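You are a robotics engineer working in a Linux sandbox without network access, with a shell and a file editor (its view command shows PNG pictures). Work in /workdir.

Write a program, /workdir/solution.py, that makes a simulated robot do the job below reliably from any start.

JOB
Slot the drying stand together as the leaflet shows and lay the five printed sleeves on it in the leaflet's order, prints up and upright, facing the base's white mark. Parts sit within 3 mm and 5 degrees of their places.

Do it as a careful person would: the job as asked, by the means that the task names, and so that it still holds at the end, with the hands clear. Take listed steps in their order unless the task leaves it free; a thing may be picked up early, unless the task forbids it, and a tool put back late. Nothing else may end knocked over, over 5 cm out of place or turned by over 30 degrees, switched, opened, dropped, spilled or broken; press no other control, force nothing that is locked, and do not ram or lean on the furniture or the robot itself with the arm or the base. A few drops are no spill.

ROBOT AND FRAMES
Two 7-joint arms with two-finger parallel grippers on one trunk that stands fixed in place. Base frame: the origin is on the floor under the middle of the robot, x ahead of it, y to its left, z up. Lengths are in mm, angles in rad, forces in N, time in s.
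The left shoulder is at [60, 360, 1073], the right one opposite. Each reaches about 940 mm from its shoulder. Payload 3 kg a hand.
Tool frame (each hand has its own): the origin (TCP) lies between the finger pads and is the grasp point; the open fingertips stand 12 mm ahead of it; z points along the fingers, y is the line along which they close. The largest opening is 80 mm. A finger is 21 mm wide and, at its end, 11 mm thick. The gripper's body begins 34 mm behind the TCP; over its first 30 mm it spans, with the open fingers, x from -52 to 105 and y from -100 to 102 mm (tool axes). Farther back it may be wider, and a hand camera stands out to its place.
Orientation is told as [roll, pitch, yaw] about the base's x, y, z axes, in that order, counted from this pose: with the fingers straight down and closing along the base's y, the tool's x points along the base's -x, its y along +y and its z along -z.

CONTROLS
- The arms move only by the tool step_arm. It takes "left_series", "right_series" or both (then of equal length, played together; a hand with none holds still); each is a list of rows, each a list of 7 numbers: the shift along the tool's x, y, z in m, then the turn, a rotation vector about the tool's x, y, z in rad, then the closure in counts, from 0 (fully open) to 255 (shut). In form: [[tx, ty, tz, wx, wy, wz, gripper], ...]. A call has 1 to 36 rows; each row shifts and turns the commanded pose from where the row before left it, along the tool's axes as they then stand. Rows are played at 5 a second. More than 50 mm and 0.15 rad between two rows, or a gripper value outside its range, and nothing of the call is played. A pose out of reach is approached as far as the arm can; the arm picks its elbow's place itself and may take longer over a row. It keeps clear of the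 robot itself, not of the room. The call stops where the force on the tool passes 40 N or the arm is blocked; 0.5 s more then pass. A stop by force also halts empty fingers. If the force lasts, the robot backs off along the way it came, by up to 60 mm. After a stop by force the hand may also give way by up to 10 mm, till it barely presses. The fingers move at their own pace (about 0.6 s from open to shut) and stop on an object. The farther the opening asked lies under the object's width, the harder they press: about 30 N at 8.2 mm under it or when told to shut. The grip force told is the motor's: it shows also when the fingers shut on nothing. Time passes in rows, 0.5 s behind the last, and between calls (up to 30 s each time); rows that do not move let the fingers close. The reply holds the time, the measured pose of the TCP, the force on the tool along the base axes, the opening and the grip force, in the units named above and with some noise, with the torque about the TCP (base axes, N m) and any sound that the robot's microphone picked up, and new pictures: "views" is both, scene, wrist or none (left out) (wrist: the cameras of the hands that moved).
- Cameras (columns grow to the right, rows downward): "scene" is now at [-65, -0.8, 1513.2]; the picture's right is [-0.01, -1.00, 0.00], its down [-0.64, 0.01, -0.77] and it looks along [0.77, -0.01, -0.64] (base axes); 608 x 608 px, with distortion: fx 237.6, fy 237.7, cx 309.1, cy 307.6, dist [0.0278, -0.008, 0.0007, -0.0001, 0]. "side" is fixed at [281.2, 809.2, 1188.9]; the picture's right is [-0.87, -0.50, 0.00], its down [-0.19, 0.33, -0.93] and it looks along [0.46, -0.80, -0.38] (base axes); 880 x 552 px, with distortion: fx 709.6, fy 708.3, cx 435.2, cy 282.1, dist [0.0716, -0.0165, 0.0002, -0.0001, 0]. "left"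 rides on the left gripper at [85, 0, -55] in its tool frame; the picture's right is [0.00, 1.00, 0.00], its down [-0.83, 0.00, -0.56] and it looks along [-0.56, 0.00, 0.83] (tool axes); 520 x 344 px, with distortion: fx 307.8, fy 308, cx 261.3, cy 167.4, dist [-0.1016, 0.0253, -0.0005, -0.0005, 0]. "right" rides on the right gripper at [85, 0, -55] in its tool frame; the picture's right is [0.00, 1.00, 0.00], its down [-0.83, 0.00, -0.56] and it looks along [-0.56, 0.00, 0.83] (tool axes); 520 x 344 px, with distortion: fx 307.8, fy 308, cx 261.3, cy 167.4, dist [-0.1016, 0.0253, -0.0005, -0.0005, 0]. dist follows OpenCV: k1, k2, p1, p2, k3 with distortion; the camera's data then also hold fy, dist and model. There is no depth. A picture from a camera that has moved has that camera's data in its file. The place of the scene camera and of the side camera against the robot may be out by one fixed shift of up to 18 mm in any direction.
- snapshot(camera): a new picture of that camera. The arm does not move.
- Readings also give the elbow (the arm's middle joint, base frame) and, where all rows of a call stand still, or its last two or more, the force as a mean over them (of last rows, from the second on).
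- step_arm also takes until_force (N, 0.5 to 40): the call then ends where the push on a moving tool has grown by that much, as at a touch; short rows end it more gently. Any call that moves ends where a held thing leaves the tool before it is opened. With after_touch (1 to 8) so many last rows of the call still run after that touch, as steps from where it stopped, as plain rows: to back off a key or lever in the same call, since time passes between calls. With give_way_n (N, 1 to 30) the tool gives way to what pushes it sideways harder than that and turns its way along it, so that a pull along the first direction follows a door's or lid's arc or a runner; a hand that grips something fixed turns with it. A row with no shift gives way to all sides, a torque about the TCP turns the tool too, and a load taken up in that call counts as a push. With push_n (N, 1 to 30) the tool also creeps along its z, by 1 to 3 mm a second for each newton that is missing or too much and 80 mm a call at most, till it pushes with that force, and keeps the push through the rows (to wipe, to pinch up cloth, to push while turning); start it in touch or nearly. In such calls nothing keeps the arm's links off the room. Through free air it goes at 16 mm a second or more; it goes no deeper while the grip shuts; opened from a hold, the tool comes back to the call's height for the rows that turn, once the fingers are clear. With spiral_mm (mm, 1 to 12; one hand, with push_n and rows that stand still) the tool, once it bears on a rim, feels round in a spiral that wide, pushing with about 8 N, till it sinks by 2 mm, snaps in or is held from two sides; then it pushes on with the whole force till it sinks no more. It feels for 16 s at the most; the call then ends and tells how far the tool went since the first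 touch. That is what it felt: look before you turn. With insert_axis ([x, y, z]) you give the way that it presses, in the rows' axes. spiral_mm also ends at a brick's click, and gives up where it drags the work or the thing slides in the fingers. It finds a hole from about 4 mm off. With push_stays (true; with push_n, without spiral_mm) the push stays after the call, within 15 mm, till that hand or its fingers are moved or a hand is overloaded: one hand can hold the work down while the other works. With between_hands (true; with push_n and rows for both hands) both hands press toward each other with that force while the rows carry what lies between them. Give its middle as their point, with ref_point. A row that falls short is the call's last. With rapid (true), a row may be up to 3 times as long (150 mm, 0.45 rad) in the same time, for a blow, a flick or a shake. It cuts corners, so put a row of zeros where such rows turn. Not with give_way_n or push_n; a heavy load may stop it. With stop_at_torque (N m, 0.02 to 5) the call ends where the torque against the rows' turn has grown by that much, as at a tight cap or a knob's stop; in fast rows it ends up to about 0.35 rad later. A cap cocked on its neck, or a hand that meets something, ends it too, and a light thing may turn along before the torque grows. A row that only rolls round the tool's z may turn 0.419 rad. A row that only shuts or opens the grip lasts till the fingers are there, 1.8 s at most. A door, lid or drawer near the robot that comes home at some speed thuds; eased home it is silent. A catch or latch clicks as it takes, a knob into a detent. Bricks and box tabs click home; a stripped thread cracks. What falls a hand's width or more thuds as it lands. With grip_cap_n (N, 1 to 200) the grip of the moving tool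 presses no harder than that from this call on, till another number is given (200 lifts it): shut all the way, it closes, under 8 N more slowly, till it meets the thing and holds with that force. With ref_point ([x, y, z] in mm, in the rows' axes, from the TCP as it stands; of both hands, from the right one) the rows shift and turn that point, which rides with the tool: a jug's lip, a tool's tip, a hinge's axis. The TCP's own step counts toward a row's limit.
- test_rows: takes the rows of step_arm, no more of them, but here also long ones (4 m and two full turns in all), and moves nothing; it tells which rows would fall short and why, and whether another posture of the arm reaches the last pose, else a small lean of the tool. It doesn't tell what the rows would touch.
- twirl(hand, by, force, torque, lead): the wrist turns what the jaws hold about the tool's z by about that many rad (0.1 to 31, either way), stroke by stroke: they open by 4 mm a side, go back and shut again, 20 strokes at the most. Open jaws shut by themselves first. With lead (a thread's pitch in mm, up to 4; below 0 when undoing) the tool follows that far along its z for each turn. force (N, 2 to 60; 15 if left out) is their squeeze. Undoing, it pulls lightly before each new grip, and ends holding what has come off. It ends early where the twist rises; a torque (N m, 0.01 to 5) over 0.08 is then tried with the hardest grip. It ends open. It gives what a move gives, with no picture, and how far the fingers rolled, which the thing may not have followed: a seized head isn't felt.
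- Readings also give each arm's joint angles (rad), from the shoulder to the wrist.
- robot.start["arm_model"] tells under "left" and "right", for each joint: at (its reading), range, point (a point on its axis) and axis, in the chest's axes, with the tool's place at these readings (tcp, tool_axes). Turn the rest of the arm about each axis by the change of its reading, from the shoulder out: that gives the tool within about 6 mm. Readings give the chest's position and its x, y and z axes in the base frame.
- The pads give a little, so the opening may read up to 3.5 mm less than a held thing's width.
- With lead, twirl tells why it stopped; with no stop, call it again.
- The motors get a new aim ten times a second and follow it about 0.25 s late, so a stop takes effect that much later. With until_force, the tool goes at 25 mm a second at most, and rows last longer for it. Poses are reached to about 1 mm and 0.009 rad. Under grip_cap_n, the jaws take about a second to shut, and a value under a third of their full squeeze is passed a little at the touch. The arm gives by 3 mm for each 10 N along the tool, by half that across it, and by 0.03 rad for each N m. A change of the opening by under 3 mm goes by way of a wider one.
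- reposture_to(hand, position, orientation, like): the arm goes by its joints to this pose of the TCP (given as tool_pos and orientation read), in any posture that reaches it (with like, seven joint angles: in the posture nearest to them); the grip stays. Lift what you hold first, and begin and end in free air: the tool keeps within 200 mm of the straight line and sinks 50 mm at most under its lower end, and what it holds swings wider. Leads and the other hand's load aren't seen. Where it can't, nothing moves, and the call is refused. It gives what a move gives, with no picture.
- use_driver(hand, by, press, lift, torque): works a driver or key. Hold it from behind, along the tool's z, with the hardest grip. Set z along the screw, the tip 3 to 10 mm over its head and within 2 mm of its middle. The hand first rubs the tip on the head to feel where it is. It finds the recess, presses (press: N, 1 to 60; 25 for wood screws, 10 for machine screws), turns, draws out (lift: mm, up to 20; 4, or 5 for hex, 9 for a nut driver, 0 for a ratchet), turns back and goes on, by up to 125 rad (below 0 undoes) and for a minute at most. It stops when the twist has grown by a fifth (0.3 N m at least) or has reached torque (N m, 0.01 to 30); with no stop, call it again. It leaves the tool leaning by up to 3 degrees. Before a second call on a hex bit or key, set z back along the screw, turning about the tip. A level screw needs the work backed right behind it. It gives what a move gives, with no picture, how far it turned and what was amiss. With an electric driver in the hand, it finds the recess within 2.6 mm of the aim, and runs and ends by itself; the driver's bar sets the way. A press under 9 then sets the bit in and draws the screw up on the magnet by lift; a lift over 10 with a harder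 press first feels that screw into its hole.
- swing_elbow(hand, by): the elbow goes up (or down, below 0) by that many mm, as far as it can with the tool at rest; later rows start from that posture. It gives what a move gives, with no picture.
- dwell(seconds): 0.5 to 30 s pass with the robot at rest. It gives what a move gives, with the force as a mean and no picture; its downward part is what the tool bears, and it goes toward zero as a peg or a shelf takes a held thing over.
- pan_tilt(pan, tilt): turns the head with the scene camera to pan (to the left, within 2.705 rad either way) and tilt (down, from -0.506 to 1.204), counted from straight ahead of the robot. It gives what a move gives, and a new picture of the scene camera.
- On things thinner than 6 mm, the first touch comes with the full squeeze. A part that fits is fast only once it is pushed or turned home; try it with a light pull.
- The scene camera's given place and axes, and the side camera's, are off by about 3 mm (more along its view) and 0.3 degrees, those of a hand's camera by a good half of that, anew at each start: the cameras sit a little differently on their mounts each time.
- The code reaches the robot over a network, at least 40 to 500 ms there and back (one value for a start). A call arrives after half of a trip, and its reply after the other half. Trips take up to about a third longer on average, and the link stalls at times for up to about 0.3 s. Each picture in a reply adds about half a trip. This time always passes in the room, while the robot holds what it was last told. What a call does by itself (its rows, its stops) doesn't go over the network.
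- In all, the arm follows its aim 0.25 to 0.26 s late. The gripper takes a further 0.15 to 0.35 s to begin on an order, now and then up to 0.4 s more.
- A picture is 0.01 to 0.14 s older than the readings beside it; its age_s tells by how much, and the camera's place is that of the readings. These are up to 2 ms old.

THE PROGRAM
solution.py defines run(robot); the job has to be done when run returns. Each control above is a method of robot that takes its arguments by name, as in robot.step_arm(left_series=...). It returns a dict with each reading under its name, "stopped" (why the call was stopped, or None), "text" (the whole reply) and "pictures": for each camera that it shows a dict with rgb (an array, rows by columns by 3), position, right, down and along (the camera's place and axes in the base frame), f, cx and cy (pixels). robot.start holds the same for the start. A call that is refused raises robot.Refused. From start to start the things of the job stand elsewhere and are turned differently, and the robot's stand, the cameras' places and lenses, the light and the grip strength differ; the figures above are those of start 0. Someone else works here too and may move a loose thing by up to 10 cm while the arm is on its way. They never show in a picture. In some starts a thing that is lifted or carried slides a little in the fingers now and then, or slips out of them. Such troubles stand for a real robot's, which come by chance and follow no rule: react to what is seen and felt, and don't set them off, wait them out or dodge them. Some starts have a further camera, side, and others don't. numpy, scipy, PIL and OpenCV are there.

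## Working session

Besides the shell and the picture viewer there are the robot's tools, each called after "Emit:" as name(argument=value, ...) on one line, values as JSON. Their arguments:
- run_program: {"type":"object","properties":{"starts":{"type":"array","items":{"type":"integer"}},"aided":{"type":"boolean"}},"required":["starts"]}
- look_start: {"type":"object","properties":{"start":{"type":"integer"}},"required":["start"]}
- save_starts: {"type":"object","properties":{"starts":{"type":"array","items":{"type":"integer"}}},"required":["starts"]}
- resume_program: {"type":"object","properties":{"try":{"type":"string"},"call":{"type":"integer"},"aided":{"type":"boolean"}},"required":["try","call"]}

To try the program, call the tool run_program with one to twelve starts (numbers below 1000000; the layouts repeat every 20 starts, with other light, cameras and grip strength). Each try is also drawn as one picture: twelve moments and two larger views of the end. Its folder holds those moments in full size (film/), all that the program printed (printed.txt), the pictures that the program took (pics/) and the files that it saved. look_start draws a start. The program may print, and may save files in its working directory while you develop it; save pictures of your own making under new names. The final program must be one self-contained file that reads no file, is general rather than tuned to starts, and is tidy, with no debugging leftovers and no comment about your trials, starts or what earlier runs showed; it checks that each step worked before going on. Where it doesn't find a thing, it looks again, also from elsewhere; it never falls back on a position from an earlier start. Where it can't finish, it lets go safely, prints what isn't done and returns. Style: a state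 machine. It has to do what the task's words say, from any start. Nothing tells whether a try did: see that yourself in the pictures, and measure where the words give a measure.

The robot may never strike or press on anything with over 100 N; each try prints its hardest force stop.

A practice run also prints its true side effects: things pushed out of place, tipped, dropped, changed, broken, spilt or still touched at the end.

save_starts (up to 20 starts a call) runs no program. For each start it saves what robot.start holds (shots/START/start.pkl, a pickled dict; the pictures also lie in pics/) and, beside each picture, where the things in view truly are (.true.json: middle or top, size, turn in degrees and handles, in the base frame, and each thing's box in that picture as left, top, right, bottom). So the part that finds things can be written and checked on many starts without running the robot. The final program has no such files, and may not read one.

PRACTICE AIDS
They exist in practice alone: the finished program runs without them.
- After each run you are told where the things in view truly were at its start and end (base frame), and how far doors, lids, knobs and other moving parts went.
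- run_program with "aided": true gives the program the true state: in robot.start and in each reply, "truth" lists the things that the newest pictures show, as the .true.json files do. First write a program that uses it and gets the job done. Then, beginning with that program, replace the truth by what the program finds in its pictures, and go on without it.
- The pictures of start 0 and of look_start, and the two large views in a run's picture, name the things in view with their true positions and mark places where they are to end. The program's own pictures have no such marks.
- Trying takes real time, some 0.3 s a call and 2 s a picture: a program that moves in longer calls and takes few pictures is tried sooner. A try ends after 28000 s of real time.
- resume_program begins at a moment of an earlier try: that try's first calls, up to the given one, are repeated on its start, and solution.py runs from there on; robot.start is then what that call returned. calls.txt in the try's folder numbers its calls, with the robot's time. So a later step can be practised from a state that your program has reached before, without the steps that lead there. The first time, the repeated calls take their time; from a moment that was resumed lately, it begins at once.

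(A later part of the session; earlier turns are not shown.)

```bash
cd /workdir; wc -l src/*.py; cat src/a_head.py src/b_geometry.py src/c_shapes.py
```

```text
   17 src/a_head.py
   54 src/b_geometry.py
  183 src/c_shapes.py
  324 src/d_vision.py
  196 src/e_hand.py
  333 src/f_bench.py
  247 src/g_plan.py
  314 src/h_job.py
   87 src/z_debug.py
 1755 total
"""Builds the drying stand and lays the printed sleeves on it.

Every part has a small solid model.  Its pose comes from fitting the model's edges to the
pictures of the two hand cameras, which are first calibrated on the stand's base.  A state
machine picks, carries, seats and checks one part after the other, in the leaflet's order.
Lengths are in mm, angles in rad, poses are 4 x 4 matrices in the robot's base frame.
"""
import functools
import itertools
from collections import namedtuple
from enum import Enum

import cv2
import numpy as np
from scipy.fft import fft2, ifft2
from scipy.spatial.transform import Rotation

# ---------------------------------------------------------------------------- poses

UP = np.array([0.0, 0.0, 1.0])


def pose(rotation=np.eye(3), position=(0, 0, 0)):
    matrix = np.eye(4)
    matrix[:3, :3] = rotation
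    matrix[:3, 3] = position
    return matrix


def shift(x=0.0, y=0.0, z=0.0):
    return pose(position=(x, y, z))


def turn(axis, angle):
    return pose(Rotation.from_euler(axis, angle).as_matrix())


def inverse(matrix):
    return pose(matrix[:3, :3].T, -matrix[:3, :3].T @ matrix[:3, 3])


def apply(matrix, points):
    return np.asarray(points, float) @ matrix[:3, :3].T + matrix[:3, 3]


def from_twist(twist):
    return pose(Rotation.from_rotvec(twist[3:]).as_matrix(), twist[:3])


def to_twist(matrix):
    return np.r_[matrix[:3, 3], Rotation.from_matrix(matrix[:3, :3]).as_rotvec()]


def apart(first, second):
    """Distance and angle between two poses."""
    twist = to_twist(inverse(first) @ second)
    return np.linalg.norm(twist[:3]), np.linalg.norm(twist[3:])


def heading(matrix):
    return np.arctan2(matrix[1, 0], matrix[0, 0])


def unit(vectors):
    return vectors / np.maximum(np.linalg.norm(vectors, axis=-1, keepdims=True), 1e-9)


def wrap(angle):
    return (angle + np.pi) % (2 * np.pi) - np.pi


# ---------------------------------------------------------------------------- solid models

class Shape:
    """A counter-clockwise outline in the x-z plane, drawn out along y, with lines printed on top."""

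    CELL, BORDER = 0.5, 40.0

    def __init__(self, outline, width, prints=(), spacing=3.0):
        outline = np.array(outline, float)
        self.low = np.array([outline[:, 0].min(), -width / 2, outline[:, 1].min()])
        self.high = np.array([outline[:, 0].max(), width / 2, outline[:, 1].max()])
        self.middle, self.radius = (self.low + self.high) / 2, np.linalg.norm(self.high - self.low) / 2
        self._sample_edges(outline, width, prints, spacing)
        self._map_distances(outline)

    def _sample_edges(self, outline, width, prints, spacing):
        """Points on all edges, each with its two faces' normals and the spans of those faces."""
        corners = np.insert(outline, 1, 0.0, axis=1)
        runs = np.roll(corners, -1, axis=0) - corners
        normals = unit(np.cross(runs, [0.0, 1.0, 0.0])) * -1
        across = np.array([0.0, 1.0, 0.0])
        depth = min(20.0, self.high[2] - self.low[2])
        edges = []
        for i, (corner, run, normal) in enumerate(zip(corners, runs, normals)):
            for side in (-across, across):
                edges.append((corner + side * width / 2, run, normal, side, -side * width, -normal * depth))
            edges.append((corner - across * width / 2, across * width, normal, normals[i - 1], run, -runs[i - 1]))
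        for line in prints:
            line = np.insert(np.array(line, float), 2, self.high[2], axis=1)
            for start, run in zip(line[:-1], np.diff(line, axis=0)):
                span = 20 * unit(np.cross(run, UP))
                edges.append((start, run, UP, UP, span, -span))
        rows = []
        for index, (start, run, *faces) in enumerate(edges):
            count = int(np.linalg.norm(run) / spacing + 0.3)
            rows += [np.r_[index, start + run * (k + 0.5) / count, unit(run), np.ravel(faces)] for k in range(count)]
        rows = np.array(rows)
        self.edge = rows[:, 0].astype(int)
        self.points, self.tangents = rows[:, 1:4], rows[:, 4:7]
        self.normals, self.spans = rows[:, 7:13].reshape(-1, 2, 3), rows[:, 13:19].reshape(-1, 2, 3)

    def section(self, x, breadth):
        """The bottom and the top of the outline over a stretch along it."""
        first, last = np.round((x + np.array([-breadth, breadth]) / 2 - self.origin[0]) / self.CELL).astype(int)
        return self.origin[1] + self.CELL * np.flatnonzero(self.distances[:, first:last].min(axis=1) <= 0)[[0, -1]]

    def _map_distances(self, outline):
        self.origin = self.low[::2] - self.BORDER
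        size = ((self.high[::2] + self.BORDER - self.origin) / self.CELL).astype(int) + 1
        inside = np.zeros(size[::-1], np.uint8)
        cv2.fillPoly(inside, [np.round((outline - self.origin) / self.CELL).astype(np.int32)], 1)
        outer, inner = (cv2.distanceTransform(mask, cv2.DIST_L2, 5) for mask in (1 - inside, inside))
        self.distances = (outer - np.maximum(inner - 1, 0)) * self.CELL

    def distance(self, points):
        """Signed distance of points in the shape's frame from its surface."""
        cell = np.round((points[..., ::2] - self.origin) / self.CELL).astype(int)
        rows, columns = self.distances.shape
        mapped = np.clip(cell, 0, (columns - 1, rows - 1))
        flat = self.distances[mapped[..., 1], mapped[..., 0]] + self.CELL * np.abs(cell - mapped).max(axis=-1)
        side = np.abs(points[..., 1]) - self.high[1]
        return np.where((flat > 0) & (side > 0), np.hypot(flat, side), np.maximum(flat, side))

    def hides(self, eye, points, margin):
        """Which lines of sight from the eye to the points pass the shape nearer than the margin."""
        runs = eye - points
        runs = np.where(np.abs(runs) < 1e-6, 1e-6, runs)
        first, second = (self.low - margin - points) / runs, (self.high + margin - points) / runs
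        enter = np.maximum(np.minimum(first, second).max(axis=1), 0.0)
        leave = np.minimum(np.maximum(first, second).min(axis=1), 1.0)
        hidden = enter < leave
        if hidden.any():
            along = enter[hidden, None] + (leave - enter)[hidden, None] * np.linspace(0.02, 0.98, 20)
            probes = points[hidden, None] + along[..., None] * runs[hidden, None]
            hidden[hidden] = self.distance(probes).min(axis=1) < margin
        return hidden


def box(length, width, bottom, top, **options):
    half = length / 2
    return Shape([(-half, bottom), (half, bottom), (half, top), (-half, top)], width, **options)


def rectangle(x, y, length, width):
    corners = ((-1, -1), (1, -1), (1, 1), (-1, 1), (-1, -1))
    return [(x + i * length / 2, y + j * width / 2) for i, j in corners]


def circle(x, y, radius):
    return [(x + radius * np.cos(a), y + radius * np.sin(a)) for a in np.linspace(0, 2 * np.pi, 25)]


def notches(places, level, depth):
    """Outline points of chamfered notches, cut upward (depth > 0) or downward from an edge."""
    way = np.sign(depth)
    profile = ((-7.1, 0), (-5.1, 2 * way), (-5.1, depth), (5.1, depth), (5.1, 2 * way), (7.1, 0))
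    return [(x + way * along, level + up) for x in places for along, up in profile]


SLAT_THICKNESS = 9.0
SLOTS = (100.0, 0.0, -100.0)
TAB_DEPTH = 11.5
VALLEYS = 84.7 - 50.0 * np.arange(5)
VALLEY_HEIGHT = 33.5
SLOPE = np.radians(30)
BASE_HEIGHT = 27.0
MARK = (0.0, -125.0, 90.0, 14.0)

BASE = box(296, 270, -BASE_HEIGHT, 0, prints=[rectangle(0, y, 121.0, 10.0) for y in SLOTS] + [rectangle(*MARK)])
BEARER = Shape([(-148, TAB_DEPTH), (-60, TAB_DEPTH), (-60, 1.5), (-58.5, 0), (58.5, 0), (60, 1.5), (60, TAB_DEPTH),
                (148, TAB_DEPTH), (148, 47.5), *notches((133, 70, -70, -133), 47.5, -16), (-148, 47.5)], SLAT_THICKNESS)
RAIL = Shape([(-135, 0), *notches(SLOTS[::-1], 0, 12), (135, 0), (135, 55.5), (122.8, 55.5),
              *[point for x in VALLEYS[:-1] for point in ((x, VALLEY_HEIGHT), (x - 12.5, VALLEY_HEIGHT + 21.65))],
              (VALLEYS[-1], VALLEY_HEIGHT), (-121.8, 44.7), (-135, 44.7)], SLAT_THICKNESS)
GUARD = Shape([(-135, 0), *notches(SLOTS[::-1], 0, 12), (135, 0), (135, 48), (127, 56), (-127, 56), (-135, 48)],
              SLAT_THICKNESS)
SLEEVE = box(250, 44, 0, 3, prints=[[(-84, y), (100, y)] for y in (-17.8, 17.8)]
             + [[(x, -9), (x, 9)] for x in (-92.2, 108.0)] + [circle(x, 0, 14) for x in (-71, 87)])
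PANEL = (125.0, -101.0, 78.0, 68.0)
LEAFLET = box(420, 297, -3, 0, prints=[rectangle(*PANEL)], spacing=8)
LEAFLET_LEAN = np.radians(62)


class Body:
    """A shape at a pose."""

    def __init__(self, name, shape, place):
        self.name, self.shape, self.pose = name, shape, place

    @property
    def middle(self):
        return apply(self.pose, self.shape.middle)

    @property
    def points(self):
        return apply(self.pose, self.shape.points)

    def at(self, place):
        return Body(self.name, self.shape, place)

    def distance(self, points):
        return self.shape.distance(apply(inverse(self.pose), points))

    def hides(self, eye, points, margin):
        back = inverse(self.pose)
        return self.shape.hides(apply(back, eye), apply(back, points), margin)


class Cluster:
    """The shape of bodies that move as one, in the frame of the first."""

    def __init__(self, bodies):
        self.members = [body.at(inverse(bodies[0].pose) @ body.pose) for body in bodies]
        self.points = np.vstack([member.points for member in self.members])
        self.tangents, self.normals, self.spans = (
            np.concatenate([getattr(member.shape, name) @ member.pose[:3, :3].T for member in self.members])
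            for name in ("tangents", "normals", "spans"))

    def hides(self, eye, points, margin):
        return np.any([member.hides(eye, points, margin) for member in self.members], axis=0)


FINGER = Shape([(0, 12), (0, -36), (32, -36), (32, -32), (11, 12)], 21)
PALM = Shape([(-24, -34), (-32, -64), (-32, -104), (32, -104), (32, -64), (24, -34)], 204, spacing=8)
WRIST = box(100, 100, -290, -104, spacing=8)
HAND_BOX = box(26, 30, -80, -34, spacing=8)
HAND_CAMERA = box(36, 30, -84, -46, spacing=8)


def gripper(tool, opening):
    """The solids of a hand at a tool pose; the hand's own camera comes last."""
    fingers = [Body("finger", FINGER, tool @ turn("z", side * np.pi / 2) @ shift(opening / 2)) for side in (-1, 1)]
    return fingers + [Body("palm", PALM, tool), Body("wrist", WRIST, tool), Body("box", HAND_BOX, tool @ shift(-40)),
                      Body("camera", HAND_CAMERA, tool @ shift(88))]


def gap(bodies, others):
    """The least distance between two groups of bodies."""
    pairs = [(a, b) for a in bodies for b in others
             if a.distance(b.middle) < b.shape.radius + 30 and b.distance(a.middle) < a.shape.radius + 30]
    return min([30.0] + [min(a.distance(b.points).min(), b.distance(a.points).min()) for a, b in pairs])
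```

```bash
cd /workdir; cat src/e_hand.py
```

```text
# ---------------------------------------------------------------------------- arms

FINGERS_DOWN = turn("y", np.pi)
CAMERA = shift(85, 0, -55) @ turn("y", -0.598) @ turn("z", np.pi / 2)
UPPER_ARM, FOREARM, WRIST_OFFSET, HAND_LENGTH = 326.6, 392.7, 88.0, 207.0
STRETCH = 708.0
HAND_BALLS = np.array([(0, -32, -12, 28), (0, 32, -12, 28), (0, -68, -69, 48), (0, 0, -69, 48), (0, 68, -69, 48),
                       (88, 0, -65, 32), (60, 0, -100, 32), (-40, 0, -57, 28),
                       (0, 0, -135, 55), (0, 0, -200, 58), (0, 0, -265, 55)], float)


class Setback(Exception):
    """A step has not worked."""


def raised(place, by):
    return shift(z=by) @ place


def vantage(target, azimuth, elevation, distance):
    """The tool pose whose camera looks at a point from that way and that far."""
    camera = shift(*target) @ turn("z", azimuth) @ turn("y", np.pi / 2 + elevation) @ turn("z", np.pi / 2)
    return camera @ shift(z=-distance) @ inverse(CAMERA)


def ball_gap(first, second):
    spans = np.linalg.norm(first[:, None, :3] - second[None, :, :3], axis=2)
    return (spans - first[:, None, 3] - second[None, :, 3]).min()


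class Hand:
    """One arm with its gripper and camera.  Both hands share one dict of the newest readings."""

    def __init__(self, robot, name, readings):
        self.robot, self.name, self.readings = robot, name, readings
        self.side = 1 if name == "left" else -1
        self.shoulder = np.array(readings["chest position"]) + [60, 360 * self.side, 0]
        self.mount, self.aim, self.width = Mount(), self.tool, self.opening
        self.home = shift(320, 380 * self.side, 1080) @ FINGERS_DOWN
        self.load = self.hold = None
        self.span = 0.0

    @property
    def tool(self):
        lean = Rotation.from_euler("xyz", self.readings[self.name + "_orientation"]).as_matrix()
        return pose(lean, self.readings[self.name + "_tool_pos"]) @ FINGERS_DOWN

    @property
    def opening(self):
        return self.readings[self.name + "_opening"]

    @property
    def force(self):
        return np.array(self.readings[self.name + "_force"])

    @property
    def holding(self):
        return self.load is not None and self.width + 2.5 < self.opening < self.span + 3.5

    def bearing(self, point):
        return np.arctan2(point[1] - self.shoulder[1], point[0] - self.shoulder[0])

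    def wrist(self, tool):
        flange = apply(tool, [0, 0, -HAND_LENGTH])
        back = self.shoulder - flange
        return flange + WRIST_OFFSET * unit(back - (back @ tool[:3, 2]) * tool[:3, 2])

    def attitude(self, tool):
        """The tool's heading, counted the way that the last joint can turn, and its lean."""
        rotation = Rotation.from_matrix((tool @ FINGERS_DOWN)[:3, :3])
        spin = 2 * np.arctan2(*rotation.as_quat()[2:])
        middle = self.bearing(self.wrist(tool)) - self.side * np.pi / 4
        return middle + wrap(spin - middle), (Rotation.from_euler("z", -spin) * rotation).as_rotvec()

    def slack(self, tool):
        """How far within its reach the arm is at a pose, in mm."""
        wrist = self.wrist(tool)
        span = np.linalg.norm(wrist - self.shoulder)
        spin = self.attitude(tool)[0] - self.bearing(wrist) + self.side * np.pi / 4
        return min(STRETCH - span, span - 222, wrist[0] - 150, 200 * (2.7 - abs(spin)))

    def elbow(self, wrist):
        """The highest place of the elbow."""
        span = min(np.linalg.norm(wrist - self.shoulder), UPPER_ARM + FOREARM - 1)
        way = unit(wrist - self.shoulder)
        along = (span ** 2 + UPPER_ARM ** 2 - FOREARM ** 2) / (2 * span)
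        return self.shoulder + along * way + np.sqrt(max(UPPER_ARM ** 2 - along ** 2, 0)) * unit(UP - way[2] * way)

    def balls(self, tool):
        """Balls that wrap the hand and the forearm at a pose."""
        wrist = self.wrist(tool)
        forearm = np.c_[np.linspace(wrist, self.elbow(wrist), 5), np.full(5, 72)]
        return np.vstack([np.c_[apply(tool, HAND_BALLS[:, :3]), HAND_BALLS[:, 3]], forearm])

    def path(self, stations, stride=40.0, swing=0.13):
        """Poses that lead from the last order through the stations."""
        poses = [self.aim]
        for goal in stations:
            start = poses[-1]
            first, last = (np.r_[tool[:3, 3], np.hstack(self.attitude(tool))] for tool in (start, goal))
            change = last - first
            count = max(np.linalg.norm(change[:3]) / stride, (abs(change[3]) + np.linalg.norm(change[4:])) / swing, 1)
            for point in np.linspace(first, last, int(np.ceil(count)) + 1)[1:]:
                poses.append(shift(*point[:3]) @ turn("z", point[3]) @ from_twist(np.r_[0, 0, 0, point[4:]])
                             @ FINGERS_DOWN)
        return poses

    def rows(self, poses):
        closure = int(np.clip(round((80 - self.width) * 255 / 80), 0, 255))
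        steps = [to_twist(inverse(a) @ b) / [1000, 1000, 1000, 1, 1, 1] for a, b in zip(poses, poses[1:])]
        return [[*map(float, step), closure] for step in steps]

    def can_follow(self, stations):
        rows = self.rows(self.path(stations, 300.0, 0.8))
        return "every row is in reach" in self.robot.test_rows(**{self.name + "_series": rows[:36]})["text"]

    def play(self, poses, views="none", **options):
        """Runs through the poses and tells why the arm stopped short, if it did."""
        rows = self.rows(poses)
        for first in range(0, len(rows), 36):
            reply = self.robot.step_arm(**{self.name + "_series": rows[first:first + 36]}, views=views, **options)
            self.readings.update(reply)
            if reply["stopped"]:
                break
        debug.played(self, poses, options, reply)  # dbg
        # The arm's own idea of its aim drifts over long moves; after short ones the readings count for less.
        trust = 1.0 if reply["stopped"] or "push_n" in options else min(apart(poses[0], poses[-1])[0] / 60, 1.0)
        self.aim = poses[-1]
        self.trust_readings(trust)
        if self.load is not None:
            self.load.pose = self.tool @ self.hold
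        return reply["stopped"]

    def trust_readings(self, share):
        self.aim = self.aim @ from_twist(share * to_twist(inverse(self.aim) @ self.tool))

    def move(self, *stations, stride=40.0):
        stopped = self.play(self.path(stations, stride))
        if self.load is not None and not self.holding:
            raise Setback(f"the {self.load.name} has left the fingers")
        if stopped or apart(self.tool, stations[-1])[0] > 12:
            raise Setback(f"the {self.name} arm has not arrived: {stopped}")

    def fly(self, stations):
        """A long move through free air.  Turns of the hand swing the elbow aside, so it is raised again on the way."""
        poses = self.path(stations, 40.0, 0.12)
        legs = np.cumsum(np.abs(np.diff([self.attitude(tool)[0] for tool in poses]))) // 1.0
        for leg in np.unique(legs):
            self.move(*itertools.compress(poses[1:], legs == leg), stride=45)
            elbow = np.array(self.readings[self.name + "_elbow"])
            if np.linalg.norm(elbow - self.elbow(self.wrist(self.tool))) > (25 if abs(elbow[1]) > 400 else 60):
                self.readings.update(self.robot.swing_elbow(hand=self.name, by=150))
                debug.say("  swing", elbow, self.readings[self.name + "_elbow"], self.elbow(self.wrist(self.tool)).round(), debug.tw(inverse(self.aim) @ self.tool), self.readings["t"])  # dbg
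                self.trust_readings(1.0)

    def settle(self, goal, within):
        """Goes to a pose and corrects what the readings show to be left over."""
        for _ in range(5):
            self.move(goal, stride=15)
            distance, angle = apart(self.tool, goal)
            if distance < within and angle < within / 130:
                break
            self.trust_readings(0.6)

    def feel(self, goal, force, stride=3.0):
        """Creeps toward a pose till it is there or meets something; tells whether it met something."""
        return bool(self.play(self.path([goal], stride, 0.03), until_force=force))

    def jaws(self, width):
        self.width = width
        self.play([self.aim] * 4)

    def close_in(self, body, grip):
        """Brings the open fingers down on both sides of a body."""
        tool = body.pose @ grip.tool
        self.settle(tool @ shift(z=-grip.overlap - 4), within=1.0)
        if self.feel(tool, 5) and apply(inverse(self.tool), tool[:3, 3])[2] > grip.overlap - 2:
            raise Setback(f"the fingers have met something beside the {body.name}")

    def grasp(self, body, grip):
        """Shuts the fingers on a body, which centres it between them."""
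        self.jaws(max(grip.span - (5.0 if body.shape is SLEEVE else 9.0), 0))
        x, _, z = apply(inverse(self.tool) @ body.pose, grip.held[:3, 3])
        self.load, self.hold, self.span = body, shift(x, 0, z) @ inverse(grip.held), grip.span
        body.pose = self.tool @ self.hold

    def release(self, width):
        self.load = None
        self.jaws(width)

    def look(self, other):
        self.play([self.aim] * 2, views="wrist")
        blockers = gripper(self.tool, self.opening)[:2] + gripper(other.tool, other.opening)
        return View(self.readings["pictures"][self.name], self.mount, blockers)
```

```bash
cd /workdir; cat src/f_bench.py
```

```text
# ---------------------------------------------------------------------------- finding things

SLATS = {"bearer": BEARER, "rail": RAIL, "guard": GUARD}
HUES = {"red": 357, "orange": 28, "green": 128, "blue": 215, "purple": 282}
BENCH_MIDDLE = shift(600, 0, 767)
RACK_LEVEL, BOARD_LEVEL, TRAVEL_LEVEL = -19.2, -9.0, 160.0
ALL_ROUND = np.radians(np.arange(-180, 180, 1.5))

# How far a body may be off along and about its own axes when it is fitted.
SLIDING = np.array([10, 10, 0.3, 0, 0, 0.1])
RESTING = np.array([5, 5, 2, 0.05, 0.02, 0.05])
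FALLEN = np.array([8, 8, 8, 0.3, 0.08, 0.08])

# Ways to look at a point: azimuth from the arm's own bearing, elevation in degrees, distance.
CALIBRATION_LOOKS = ((0.55, 73, 330), (0.55, 42, 260), (-0.25, 56, 210), (-1.0, 78, 300), (-1.0, 45, 280), (1.25, 70, 230))
SEARCH_LOOKS = ((0.0, 62, 330), (-0.9, 62, 340), (0.9, 62, 340), (0.0, 80, 380), (0.0, 45, 330), (-0.5, 45, 360),
                (0.5, 45, 360), (-1.4, 75, 330), (1.4, 75, 330))


def ink_names(colours):
    """For colours relative to white: the number of the nearest ink in HUES, and how strong the colour is."""
    hue, saturation, _ = np.moveaxis(cv2.cvtColor(colours.reshape(-1, 1, 3).astype(np.float32), cv2.COLOR_RGB2HSV), 2, 0)
    miss = np.abs(wrap(np.radians(hue - list(HUES.values()))))
    return miss.argmin(axis=1).reshape(colours.shape[:-1]), saturation.reshape(colours.shape[:-1])


def colours_on(views, body, points, others=()):
    points = apply(body.pose, points)
    seen = [sample(view.rgb, view.project(points))[view.clear(points, others)] for view in views]
    return np.vstack(seen) + 1


def ink_of(views, body, others=()):
    """The colour of a sleeve's print, or None if there is none to be seen."""
    rim = colours_on(views, body, [(x, y, 3) for x in (-116, -105, -98, 114, 119) for y in (-14, 0, 14)], others)
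    field = colours_on(views, body, [(x, y, 3) for x in range(-85, 101, 5) for y in (-15, 15)], others)
    if len(rim) < 3 or len(field) < 10:
        return None
    inks, strength = ink_names(field / np.median(rim, axis=0))
    votes = np.bincount(inks[strength > 0.25], minlength=len(HUES))
    return list(HUES)[votes.argmax()] if votes.max() > 0.5 * len(field) else None


def order_on(view, leaflet):
    """The sleeves from back to front as the leaflet's view from above shows them, or None."""
    across, down = np.meshgrid(np.arange(-75, 76), np.arange(70, -56, -1))
    page = sample(view.rgb, view.project(apply(leaflet.pose, np.dstack([across + PANEL[0], down + PANEL[1], 0 * down]))))
    inks, strength = ink_names((page + 1) / np.percentile(page + 1, 85, axis=(0, 1)))
    bars = np.array([cv2.blur(np.float32((inks == k) & (strength > 0.3) & (page.max(axis=2) > 0.3 * page.max())), (45, 5))
                     for k in range(len(HUES))])
    stack = np.array([bars[:, 13 * row:len(page) - 13 * (4 - row)] for row in range(5)])
    weakest = stack.max(axis=1).min(axis=0)
    row, column = np.unravel_index(weakest.argmax(), weakest.shape)
    order = [list(HUES)[k] for k in stack[:, :, row, column].argmax(axis=1)]
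    debug.page(page, weakest.max(), order)  # dbg
    return order if weakest.max() > 0.35 and len(set(order)) == len(HUES) else None


def best_fit(views, body, starts, play, others=(), reaches=(4, 3, 2, 2)):
    """The body as fitted from the best of these poses, and how well the pictures bear it out."""
    finds, shares = [body.at(start) for start in starts], []
    for find in finds:
        fit(views, {find: play}, others, reaches=reaches)
        share, points = agreement(views, find, others)
        shares.append(share * points / (points + 10))
    debug.say("  best_fit", body.name, len(finds), [(debug.ps(finds[i].pose), round(shares[i], 2)) for i in np.argsort(shares)[::-1][:3]])  # dbg
    return (finds[np.argmax(shares)], max(shares)) if finds else (body, 0.0)


def locate(views, body, frame, reach, angles, cell, play, others=(), count=4):
    return best_fit(views, body, [place for _, place in search(views, body, frame, reach, angles, cell, count)], play, others)


def gone(views, body, others):
    """Whether the views would show a body and don't."""
    share, points = agreement(views, body, others)
    return points > 60 and share < 0.5


class Bench:
    """The two hands and what is known about the things in front of them."""

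    def __init__(self, robot):
        self.robot, readings = robot, dict(robot.start)
        self.hands = [Hand(robot, name, readings) for name in ("left", "right")]
        self.base, self.leaflet = Body("base", BASE, BENCH_MIDDLE), None
        self.loose, self.fixed = [], []
        self.head = Mount()
        self.setbacks = 0     # since the last part went into its place; they vary the next attempt

    @property
    def things(self):
        return [self.base] + self.fixed + self.loose + [self.leaflet] * (self.leaflet is not None)

    @property
    def table(self):
        return self.base.pose[2, 3] - BASE_HEIGHT

    def besides(self, body):
        return [thing for thing in self.things if thing is not body]

    def other(self, hand):
        return self.hands[1 - self.hands.index(hand)]

    def nearest_first(self, point):
        return sorted(self.hands, key=lambda hand: np.linalg.norm(hand.shoulder - point))

    def level(self, point, above_base):
        return shift(point[0], point[1], self.base.pose[2, 3] + above_base)

    def move_stand(self, place):
        change = place @ np.linalg.inv(self.base.pose)
        for body in [self.base] + self.fixed:
            body.pose = change @ body.pose

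    # Getting about.

    def route(self, hand, goal):
        """Stations that lead over everything; a part is carried no higher than it has to be."""
        floor = self.base.pose[2, 3] + TRAVEL_LEVEL
        if hand.load is not None:
            tops = [thing.points[:, 2].max() for thing in self.besides(hand.load) if thing is not self.leaflet]
            hangs = [tool[2, 3] - body.points[:, 2].min() for tool in (hand.aim, goal)
                     for body in gripper(tool, hand.opening) + [hand.load.at(tool @ hand.hold)]]
            floor = max(tops + [self.table + 64]) + max(hangs) + 28
        return [raised(tool, floor - tool[2, 3]) for tool in (hand.aim, goal) if tool[2, 3] < floor - 1] + [goal]

    def crowded(self, hand, stations):
        """Whether the other arm stands in the way."""
        other = self.other(hand)
        balls = other.balls(other.tool)
        return min(ball_gap(hand.balls(tool), balls) for tool in hand.path(stations, 40.0, 0.25)) < 20

    def roomy(self, hand, tool, subject):
        """Whether a pose is in reach and clear of the leaflet and the parked arm.

        The room beside the bench is unknown, so the hand also stays within the robot's width or near its subject.
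        """
        balls, other = hand.balls(tool), self.other(hand)
        return (hand.slack(tool) > 0 and ball_gap(balls, other.balls(other.home)) > 10
                and np.max(hand.side * balls[:, 1] + balls[:, 3]) < max(500, hand.side * subject[1] + 260)
                and (self.leaflet is None or np.all(self.leaflet.distance(balls[:, :3]) > balls[:, 3] + 30)))

    def park(self, hand):
        if hand.load is None and apart(hand.tool, hand.home)[0] > 20:
            hand.fly(self.route(hand, hand.home))

    def travel(self, hand, goal):
        """Goes to a pose with the other arm out of the way."""
        self.park(self.other(hand))
        hand.fly(self.route(hand, goal))

    # Looking.

    def look(self, hand):
        return hand.look(self.other(hand))

    def tour(self, hand, target, looks):
        """Yields a view of a point from each of these ways that the hand can take up."""
        hand.width = 80
        for azimuth, elevation, distance in looks:
            tool = vantage(target, hand.bearing(target) + hand.side * azimuth, np.radians(elevation), distance)
            if self.roomy(hand, tool, target):
                self.travel(hand, tool)
                yield self.look(hand)

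    def views_of(self, spot, count):
        looks = np.roll(SEARCH_LOOKS, -2 * max(self.setbacks - 1, 0), axis=0)
        tours = (self.tour(hand, spot, looks) for hand in self.nearest_first(spot))
        views = list(itertools.islice(itertools.chain.from_iterable(tours), count))
        if len(views) < 2:
            raise Setback("the hands cannot get a view of the place")
        return views

    def overview(self, pan, tilt):
        for hand in self.hands:
            self.park(hand)
        return View(self.robot.pan_tilt(pan=pan, tilt=tilt)["pictures"]["scene"], self.head)

    def spot_base(self, view):
        base, share = locate([view], self.base.at(BENCH_MIDDLE), BENCH_MIDDLE, 500, ALL_ROUND, 4, SLIDING, count=2)
        if share > 0.6:
            self.move_stand(base.pose)
        return share > 0.6

    def spot_leaflet(self, view):
        frame = self.level(self.base.pose[:3, 3] + [300, 0, 0], -BASE_HEIGHT)
        start = frame @ turn("z", -np.pi / 2) @ turn("x", LEAFLET_LEAN) @ shift(y=LEAFLET.high[1])
        leaflet, share = locate([view], Body("leaflet", LEAFLET, start), frame, 300, np.radians(np.arange(-40, 41, 2)),
                                4, [20, 2, 20, 0.005, 0.05, 0.03], count=10)
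        if share > 0.6:
            self.leaflet = leaflet
        debug.show("survey", [view], [self.base, leaflet])  # dbg
        return share > 0.6

    def calibrate(self):
        """Finds the errors of the hands' cameras, and with them the base's exact pose, from views of the base."""
        views = []
        for hand in self.hands:
            offsets = []
            for view in self.tour(hand, self.base.pose[:3, 3], CALIBRATION_LOOKS):
                nominal = hand.tool @ CAMERA
                twist = Rotation.from_matrix(view.told[:3, :3] @ nominal[:3, :3].T).as_rotvec()
                offsets.append(np.r_[view.told[:3, 3] - nominal[:3, 3], twist])
                views.append(view)
            if len(offsets) < 3:
                return False
            hand.mount.bias = from_twist(np.mean(offsets, axis=0))
        self.base.pose = search(views, self.base, self.base.pose, 130, ALL_ROUND, 3, 1)[0][1]
        fit(views, {self.base: [10, 10, 10, 0, 0, 0.1]}, mounts=[hand.mount for hand in self.hands],
            reaches=(10, 8, 6, 4, 3, 2, 2, 2))
        debug.say("calibrated", len(views), debug.ps(self.base.pose), [to_twist(h.mount.seat) for h in self.hands], [round(agreement([view], self.base)[0], 2) for view in views])  # dbg
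        debug.dump("calibrate", views)  # dbg
        return min(agreement([view], self.base)[0] for view in views) > 0.6

    def read_leaflet(self):
        panel = apply(self.leaflet.pose, [*PANEL[:2], 0])
        for hand in self.nearest_first(panel):
            facing = hand.side * wrap(heading(self.leaflet.pose) + np.pi / 2 - hand.bearing(panel))
            for view in self.tour(hand, panel, [(facing, 35, 270), (facing, 30, 350), (0, 40, 300), (0, 30, 430)]):
                order = order_on(view, self.leaflet)
                if order:
                    return order
        return None

    def follow_stand(self, views):
        """Brings the poses of the base and the parts on it up to date; tells whether the views show them."""
        frame = [self.base] + [part for part in self.fixed if part.name in SLATS]
        others = [thing for thing in self.things if thing not in frame]
        known = Body("stand", Cluster(frame), self.base.pose)
        stand, share = best_fit(views, known, [known.pose], [1, 1, 0, 0, 0, 0.008], others, reaches=(3, 2, 2))
        if share < 0.55:
            stand, share = locate(views, known, known.pose, 130, np.radians(np.arange(-45, 45, 1.0)), 2, SLIDING, others, 2)
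        debug.say("stand", debug.ps(stand.pose), round(share, 2))  # dbg
        if share > 0.5:
            self.move_stand(stand.pose)
        return share > 0.5

    def measure_hold(self, hand, views):
        """Finds how a part really sits in the fingers, from the other hand's view and the hand's own."""
        part, tool, others = hand.load, hand.tool, self.besides(hand.load)
        views, axes = [views[0], views[1].close_up()], np.abs(hand.hold[:3, :3]).T
        play = np.r_[axes @ [3, 0.3, 3], axes @ [0.01 if hand.span == SLAT_THICKNESS else 0.08, 0.05, 0.003]]
        starts = [tool @ shift(z=slide) @ turn("y", pitch) @ hand.hold for slide in (0, 4, 8) for pitch in (0, -0.07, 0.07)]
        pads = tool @ turn("x", np.pi / 2)
        starts += [place for _, place in search(views[:1], part, pads, 30, np.radians(np.arange(-30, 30.1, 0.5)), 1, 2)]
        found, share = best_fit(views, part, starts, play, others)
        found, share = best_fit(views, part, [found.pose @ shift(x) for x in (0, -4, 4, -9, 9)], play, others)
        debug.say("held", part.name, "moved", debug.tw(inverse(part.pose) @ found.pose), round(share, 2), [np.round(agreement([v], found, others), 2).tolist() for v in views])  # dbg
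        debug.truth("held", found)  # dbg
        if share > 0.5:
            part.pose, hand.hold = found.pose, inverse(tool) @ found.pose
        return share > 0.5

    # Parts that wait in their rack or on their board.

    def resting(self, name, point):
        if name in SLATS:
            return Body(name, SLATS[name], self.level(point, RACK_LEVEL))
        return Body(name, SLEEVE, self.level(point, BOARD_LEVEL))

    def hints(self, name, view):
        """Places where the head's picture shows something like that part, the likeliest first."""
        part = self.resting("guard" if name in SLATS else name, self.base.pose[:3, 3])
        finds = [part.at(place) for _, place in search([view], part, part.pose, 620, ALL_ROUND, 3, 24)]
        middles = [find.middle for find in finds if self.base.distance(find.middle - [0, 0, 40]) > 5
                   and (name in SLATS or ink_of([view], find) == name)]
        spots = []
        for middle in middles:
            if all(np.linalg.norm(middle - spot) > 150 for spot in spots):
                spots.append(middle)
        debug.say("hints", name, np.round(spots).tolist())  # dbg
        return spots[:3]

    def inspect(self, name, spot):
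        """Looks at a place from three sides, notes the parts of that family which wait there and returns them."""
        views, finds = self.views_of(spot, 3), []
        for kind in SLATS if name in SLATS else [name]:
            part = self.resting(kind, spot)
            angles = np.radians(np.arange(0, 180 if kind in ("bearer", "guard") else 360, 1.0))
            finds += [(score, part.at(place)) for score, place in search(views, part, part.pose, 240, angles, 2, 14)]
        taken = []
        for score, find in sorted(finds, key=lambda entry: -entry[0]):
            if score > 0.25 and gap([find], taken + self.fixed + [self.base]) > 3:
                taken.append(find)
        for find in taken:
            fit(views, {find: RESTING}, taken + self.fixed)
            find.name = ink_of(views, find) if name in HUES else find.name
        debug.say("inspect", [(f.name, debug.ps(f.pose), round(agreement(views, f, taken + self.fixed)[0], 2)) for f in taken])  # dbg
        debug.show("inspect", views, taken)  # dbg
        taken = [find for find in taken if find.name and agreement(views, find, taken + self.fixed)[0] > 0.6]
        self.loose = taken + [part for part in self.loose if gap([part], taken) > 1 and not gone(views, part, self.things)
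                              and part.name not in [find.name for find in taken if find.name in HUES]]
        return taken

    # Parts that have fallen or been pushed, and may lie any way up.

    def seek(self, part, spot):
        """Looks for a part near a spot; notes it and returns it if it is there."""
        views = self.views_of(self.level(spot, 10)[:3, 3], 4)
        self.follow_stand(views)
        debug.dump("seek", views, part=part, spot=spot)  # dbg
        return self.pick_out(views, part, spot)

    def pick_out(self, views, part, spot):
        def near(points):
            return (np.linalg.norm(points[..., :2] - spot[:2], axis=-1) < 300) & (np.abs(points[..., 2] - self.table - 70) < 68)

        def possible(body):
            return (gap([body], self.things) > -4 and (part.name in SLATS or ink_of(views, body, self.things) == part.name)
                    and all(np.linalg.norm(body.middle - thing.middle) > 12 for thing in self.things if thing.shape is body.shape))

        sketches, finds = [Strokes(view, self.things) for view in views], []
        for edge in straight_edges(sketches, near, 30):
            poses = poses_on_edge(part.shape, edge)
            poses = poses[(poses[:, 2, 2] > -0.6) & (np.abs(poses[:, 2, 0]) < 0.6)]
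            poses = poses[(poses[:, 2, :3] @ part.shape.points[::9].T + poses[:, 2, 3:]).min(axis=1) > self.table - 6]
            scores = stroke_scores(sketches, part.shape, poses)
            finds += [(scores[index], part.at(poses[index])) for index in np.argsort(-scores)[:6]]
            debug.edge(edge, scores, poses)  # dbg
        starts = [part.pose]
        for _, find in sorted(finds, key=lambda find: -find[0]):
            if len(starts) < 12 and all(np.dot(apart(find.pose, start), [1, 50]) > 8 for start in starts) and possible(find):
                starts.append(find.pose)
        found, share = best_fit(views, part, starts, FALLEN, self.things, reaches=(6, 5, 4, 3, 3, 2, 2))
        debug.say("sought", found.name, debug.ps(found.pose), round(share, 2))  # dbg
        debug.truth("sought", found)  # dbg
        debug.show("seek", views, [found], self.things)  # dbg
        if share < 0.6 or not possible(found):
            return None
        self.loose.append(found)
        return found
```

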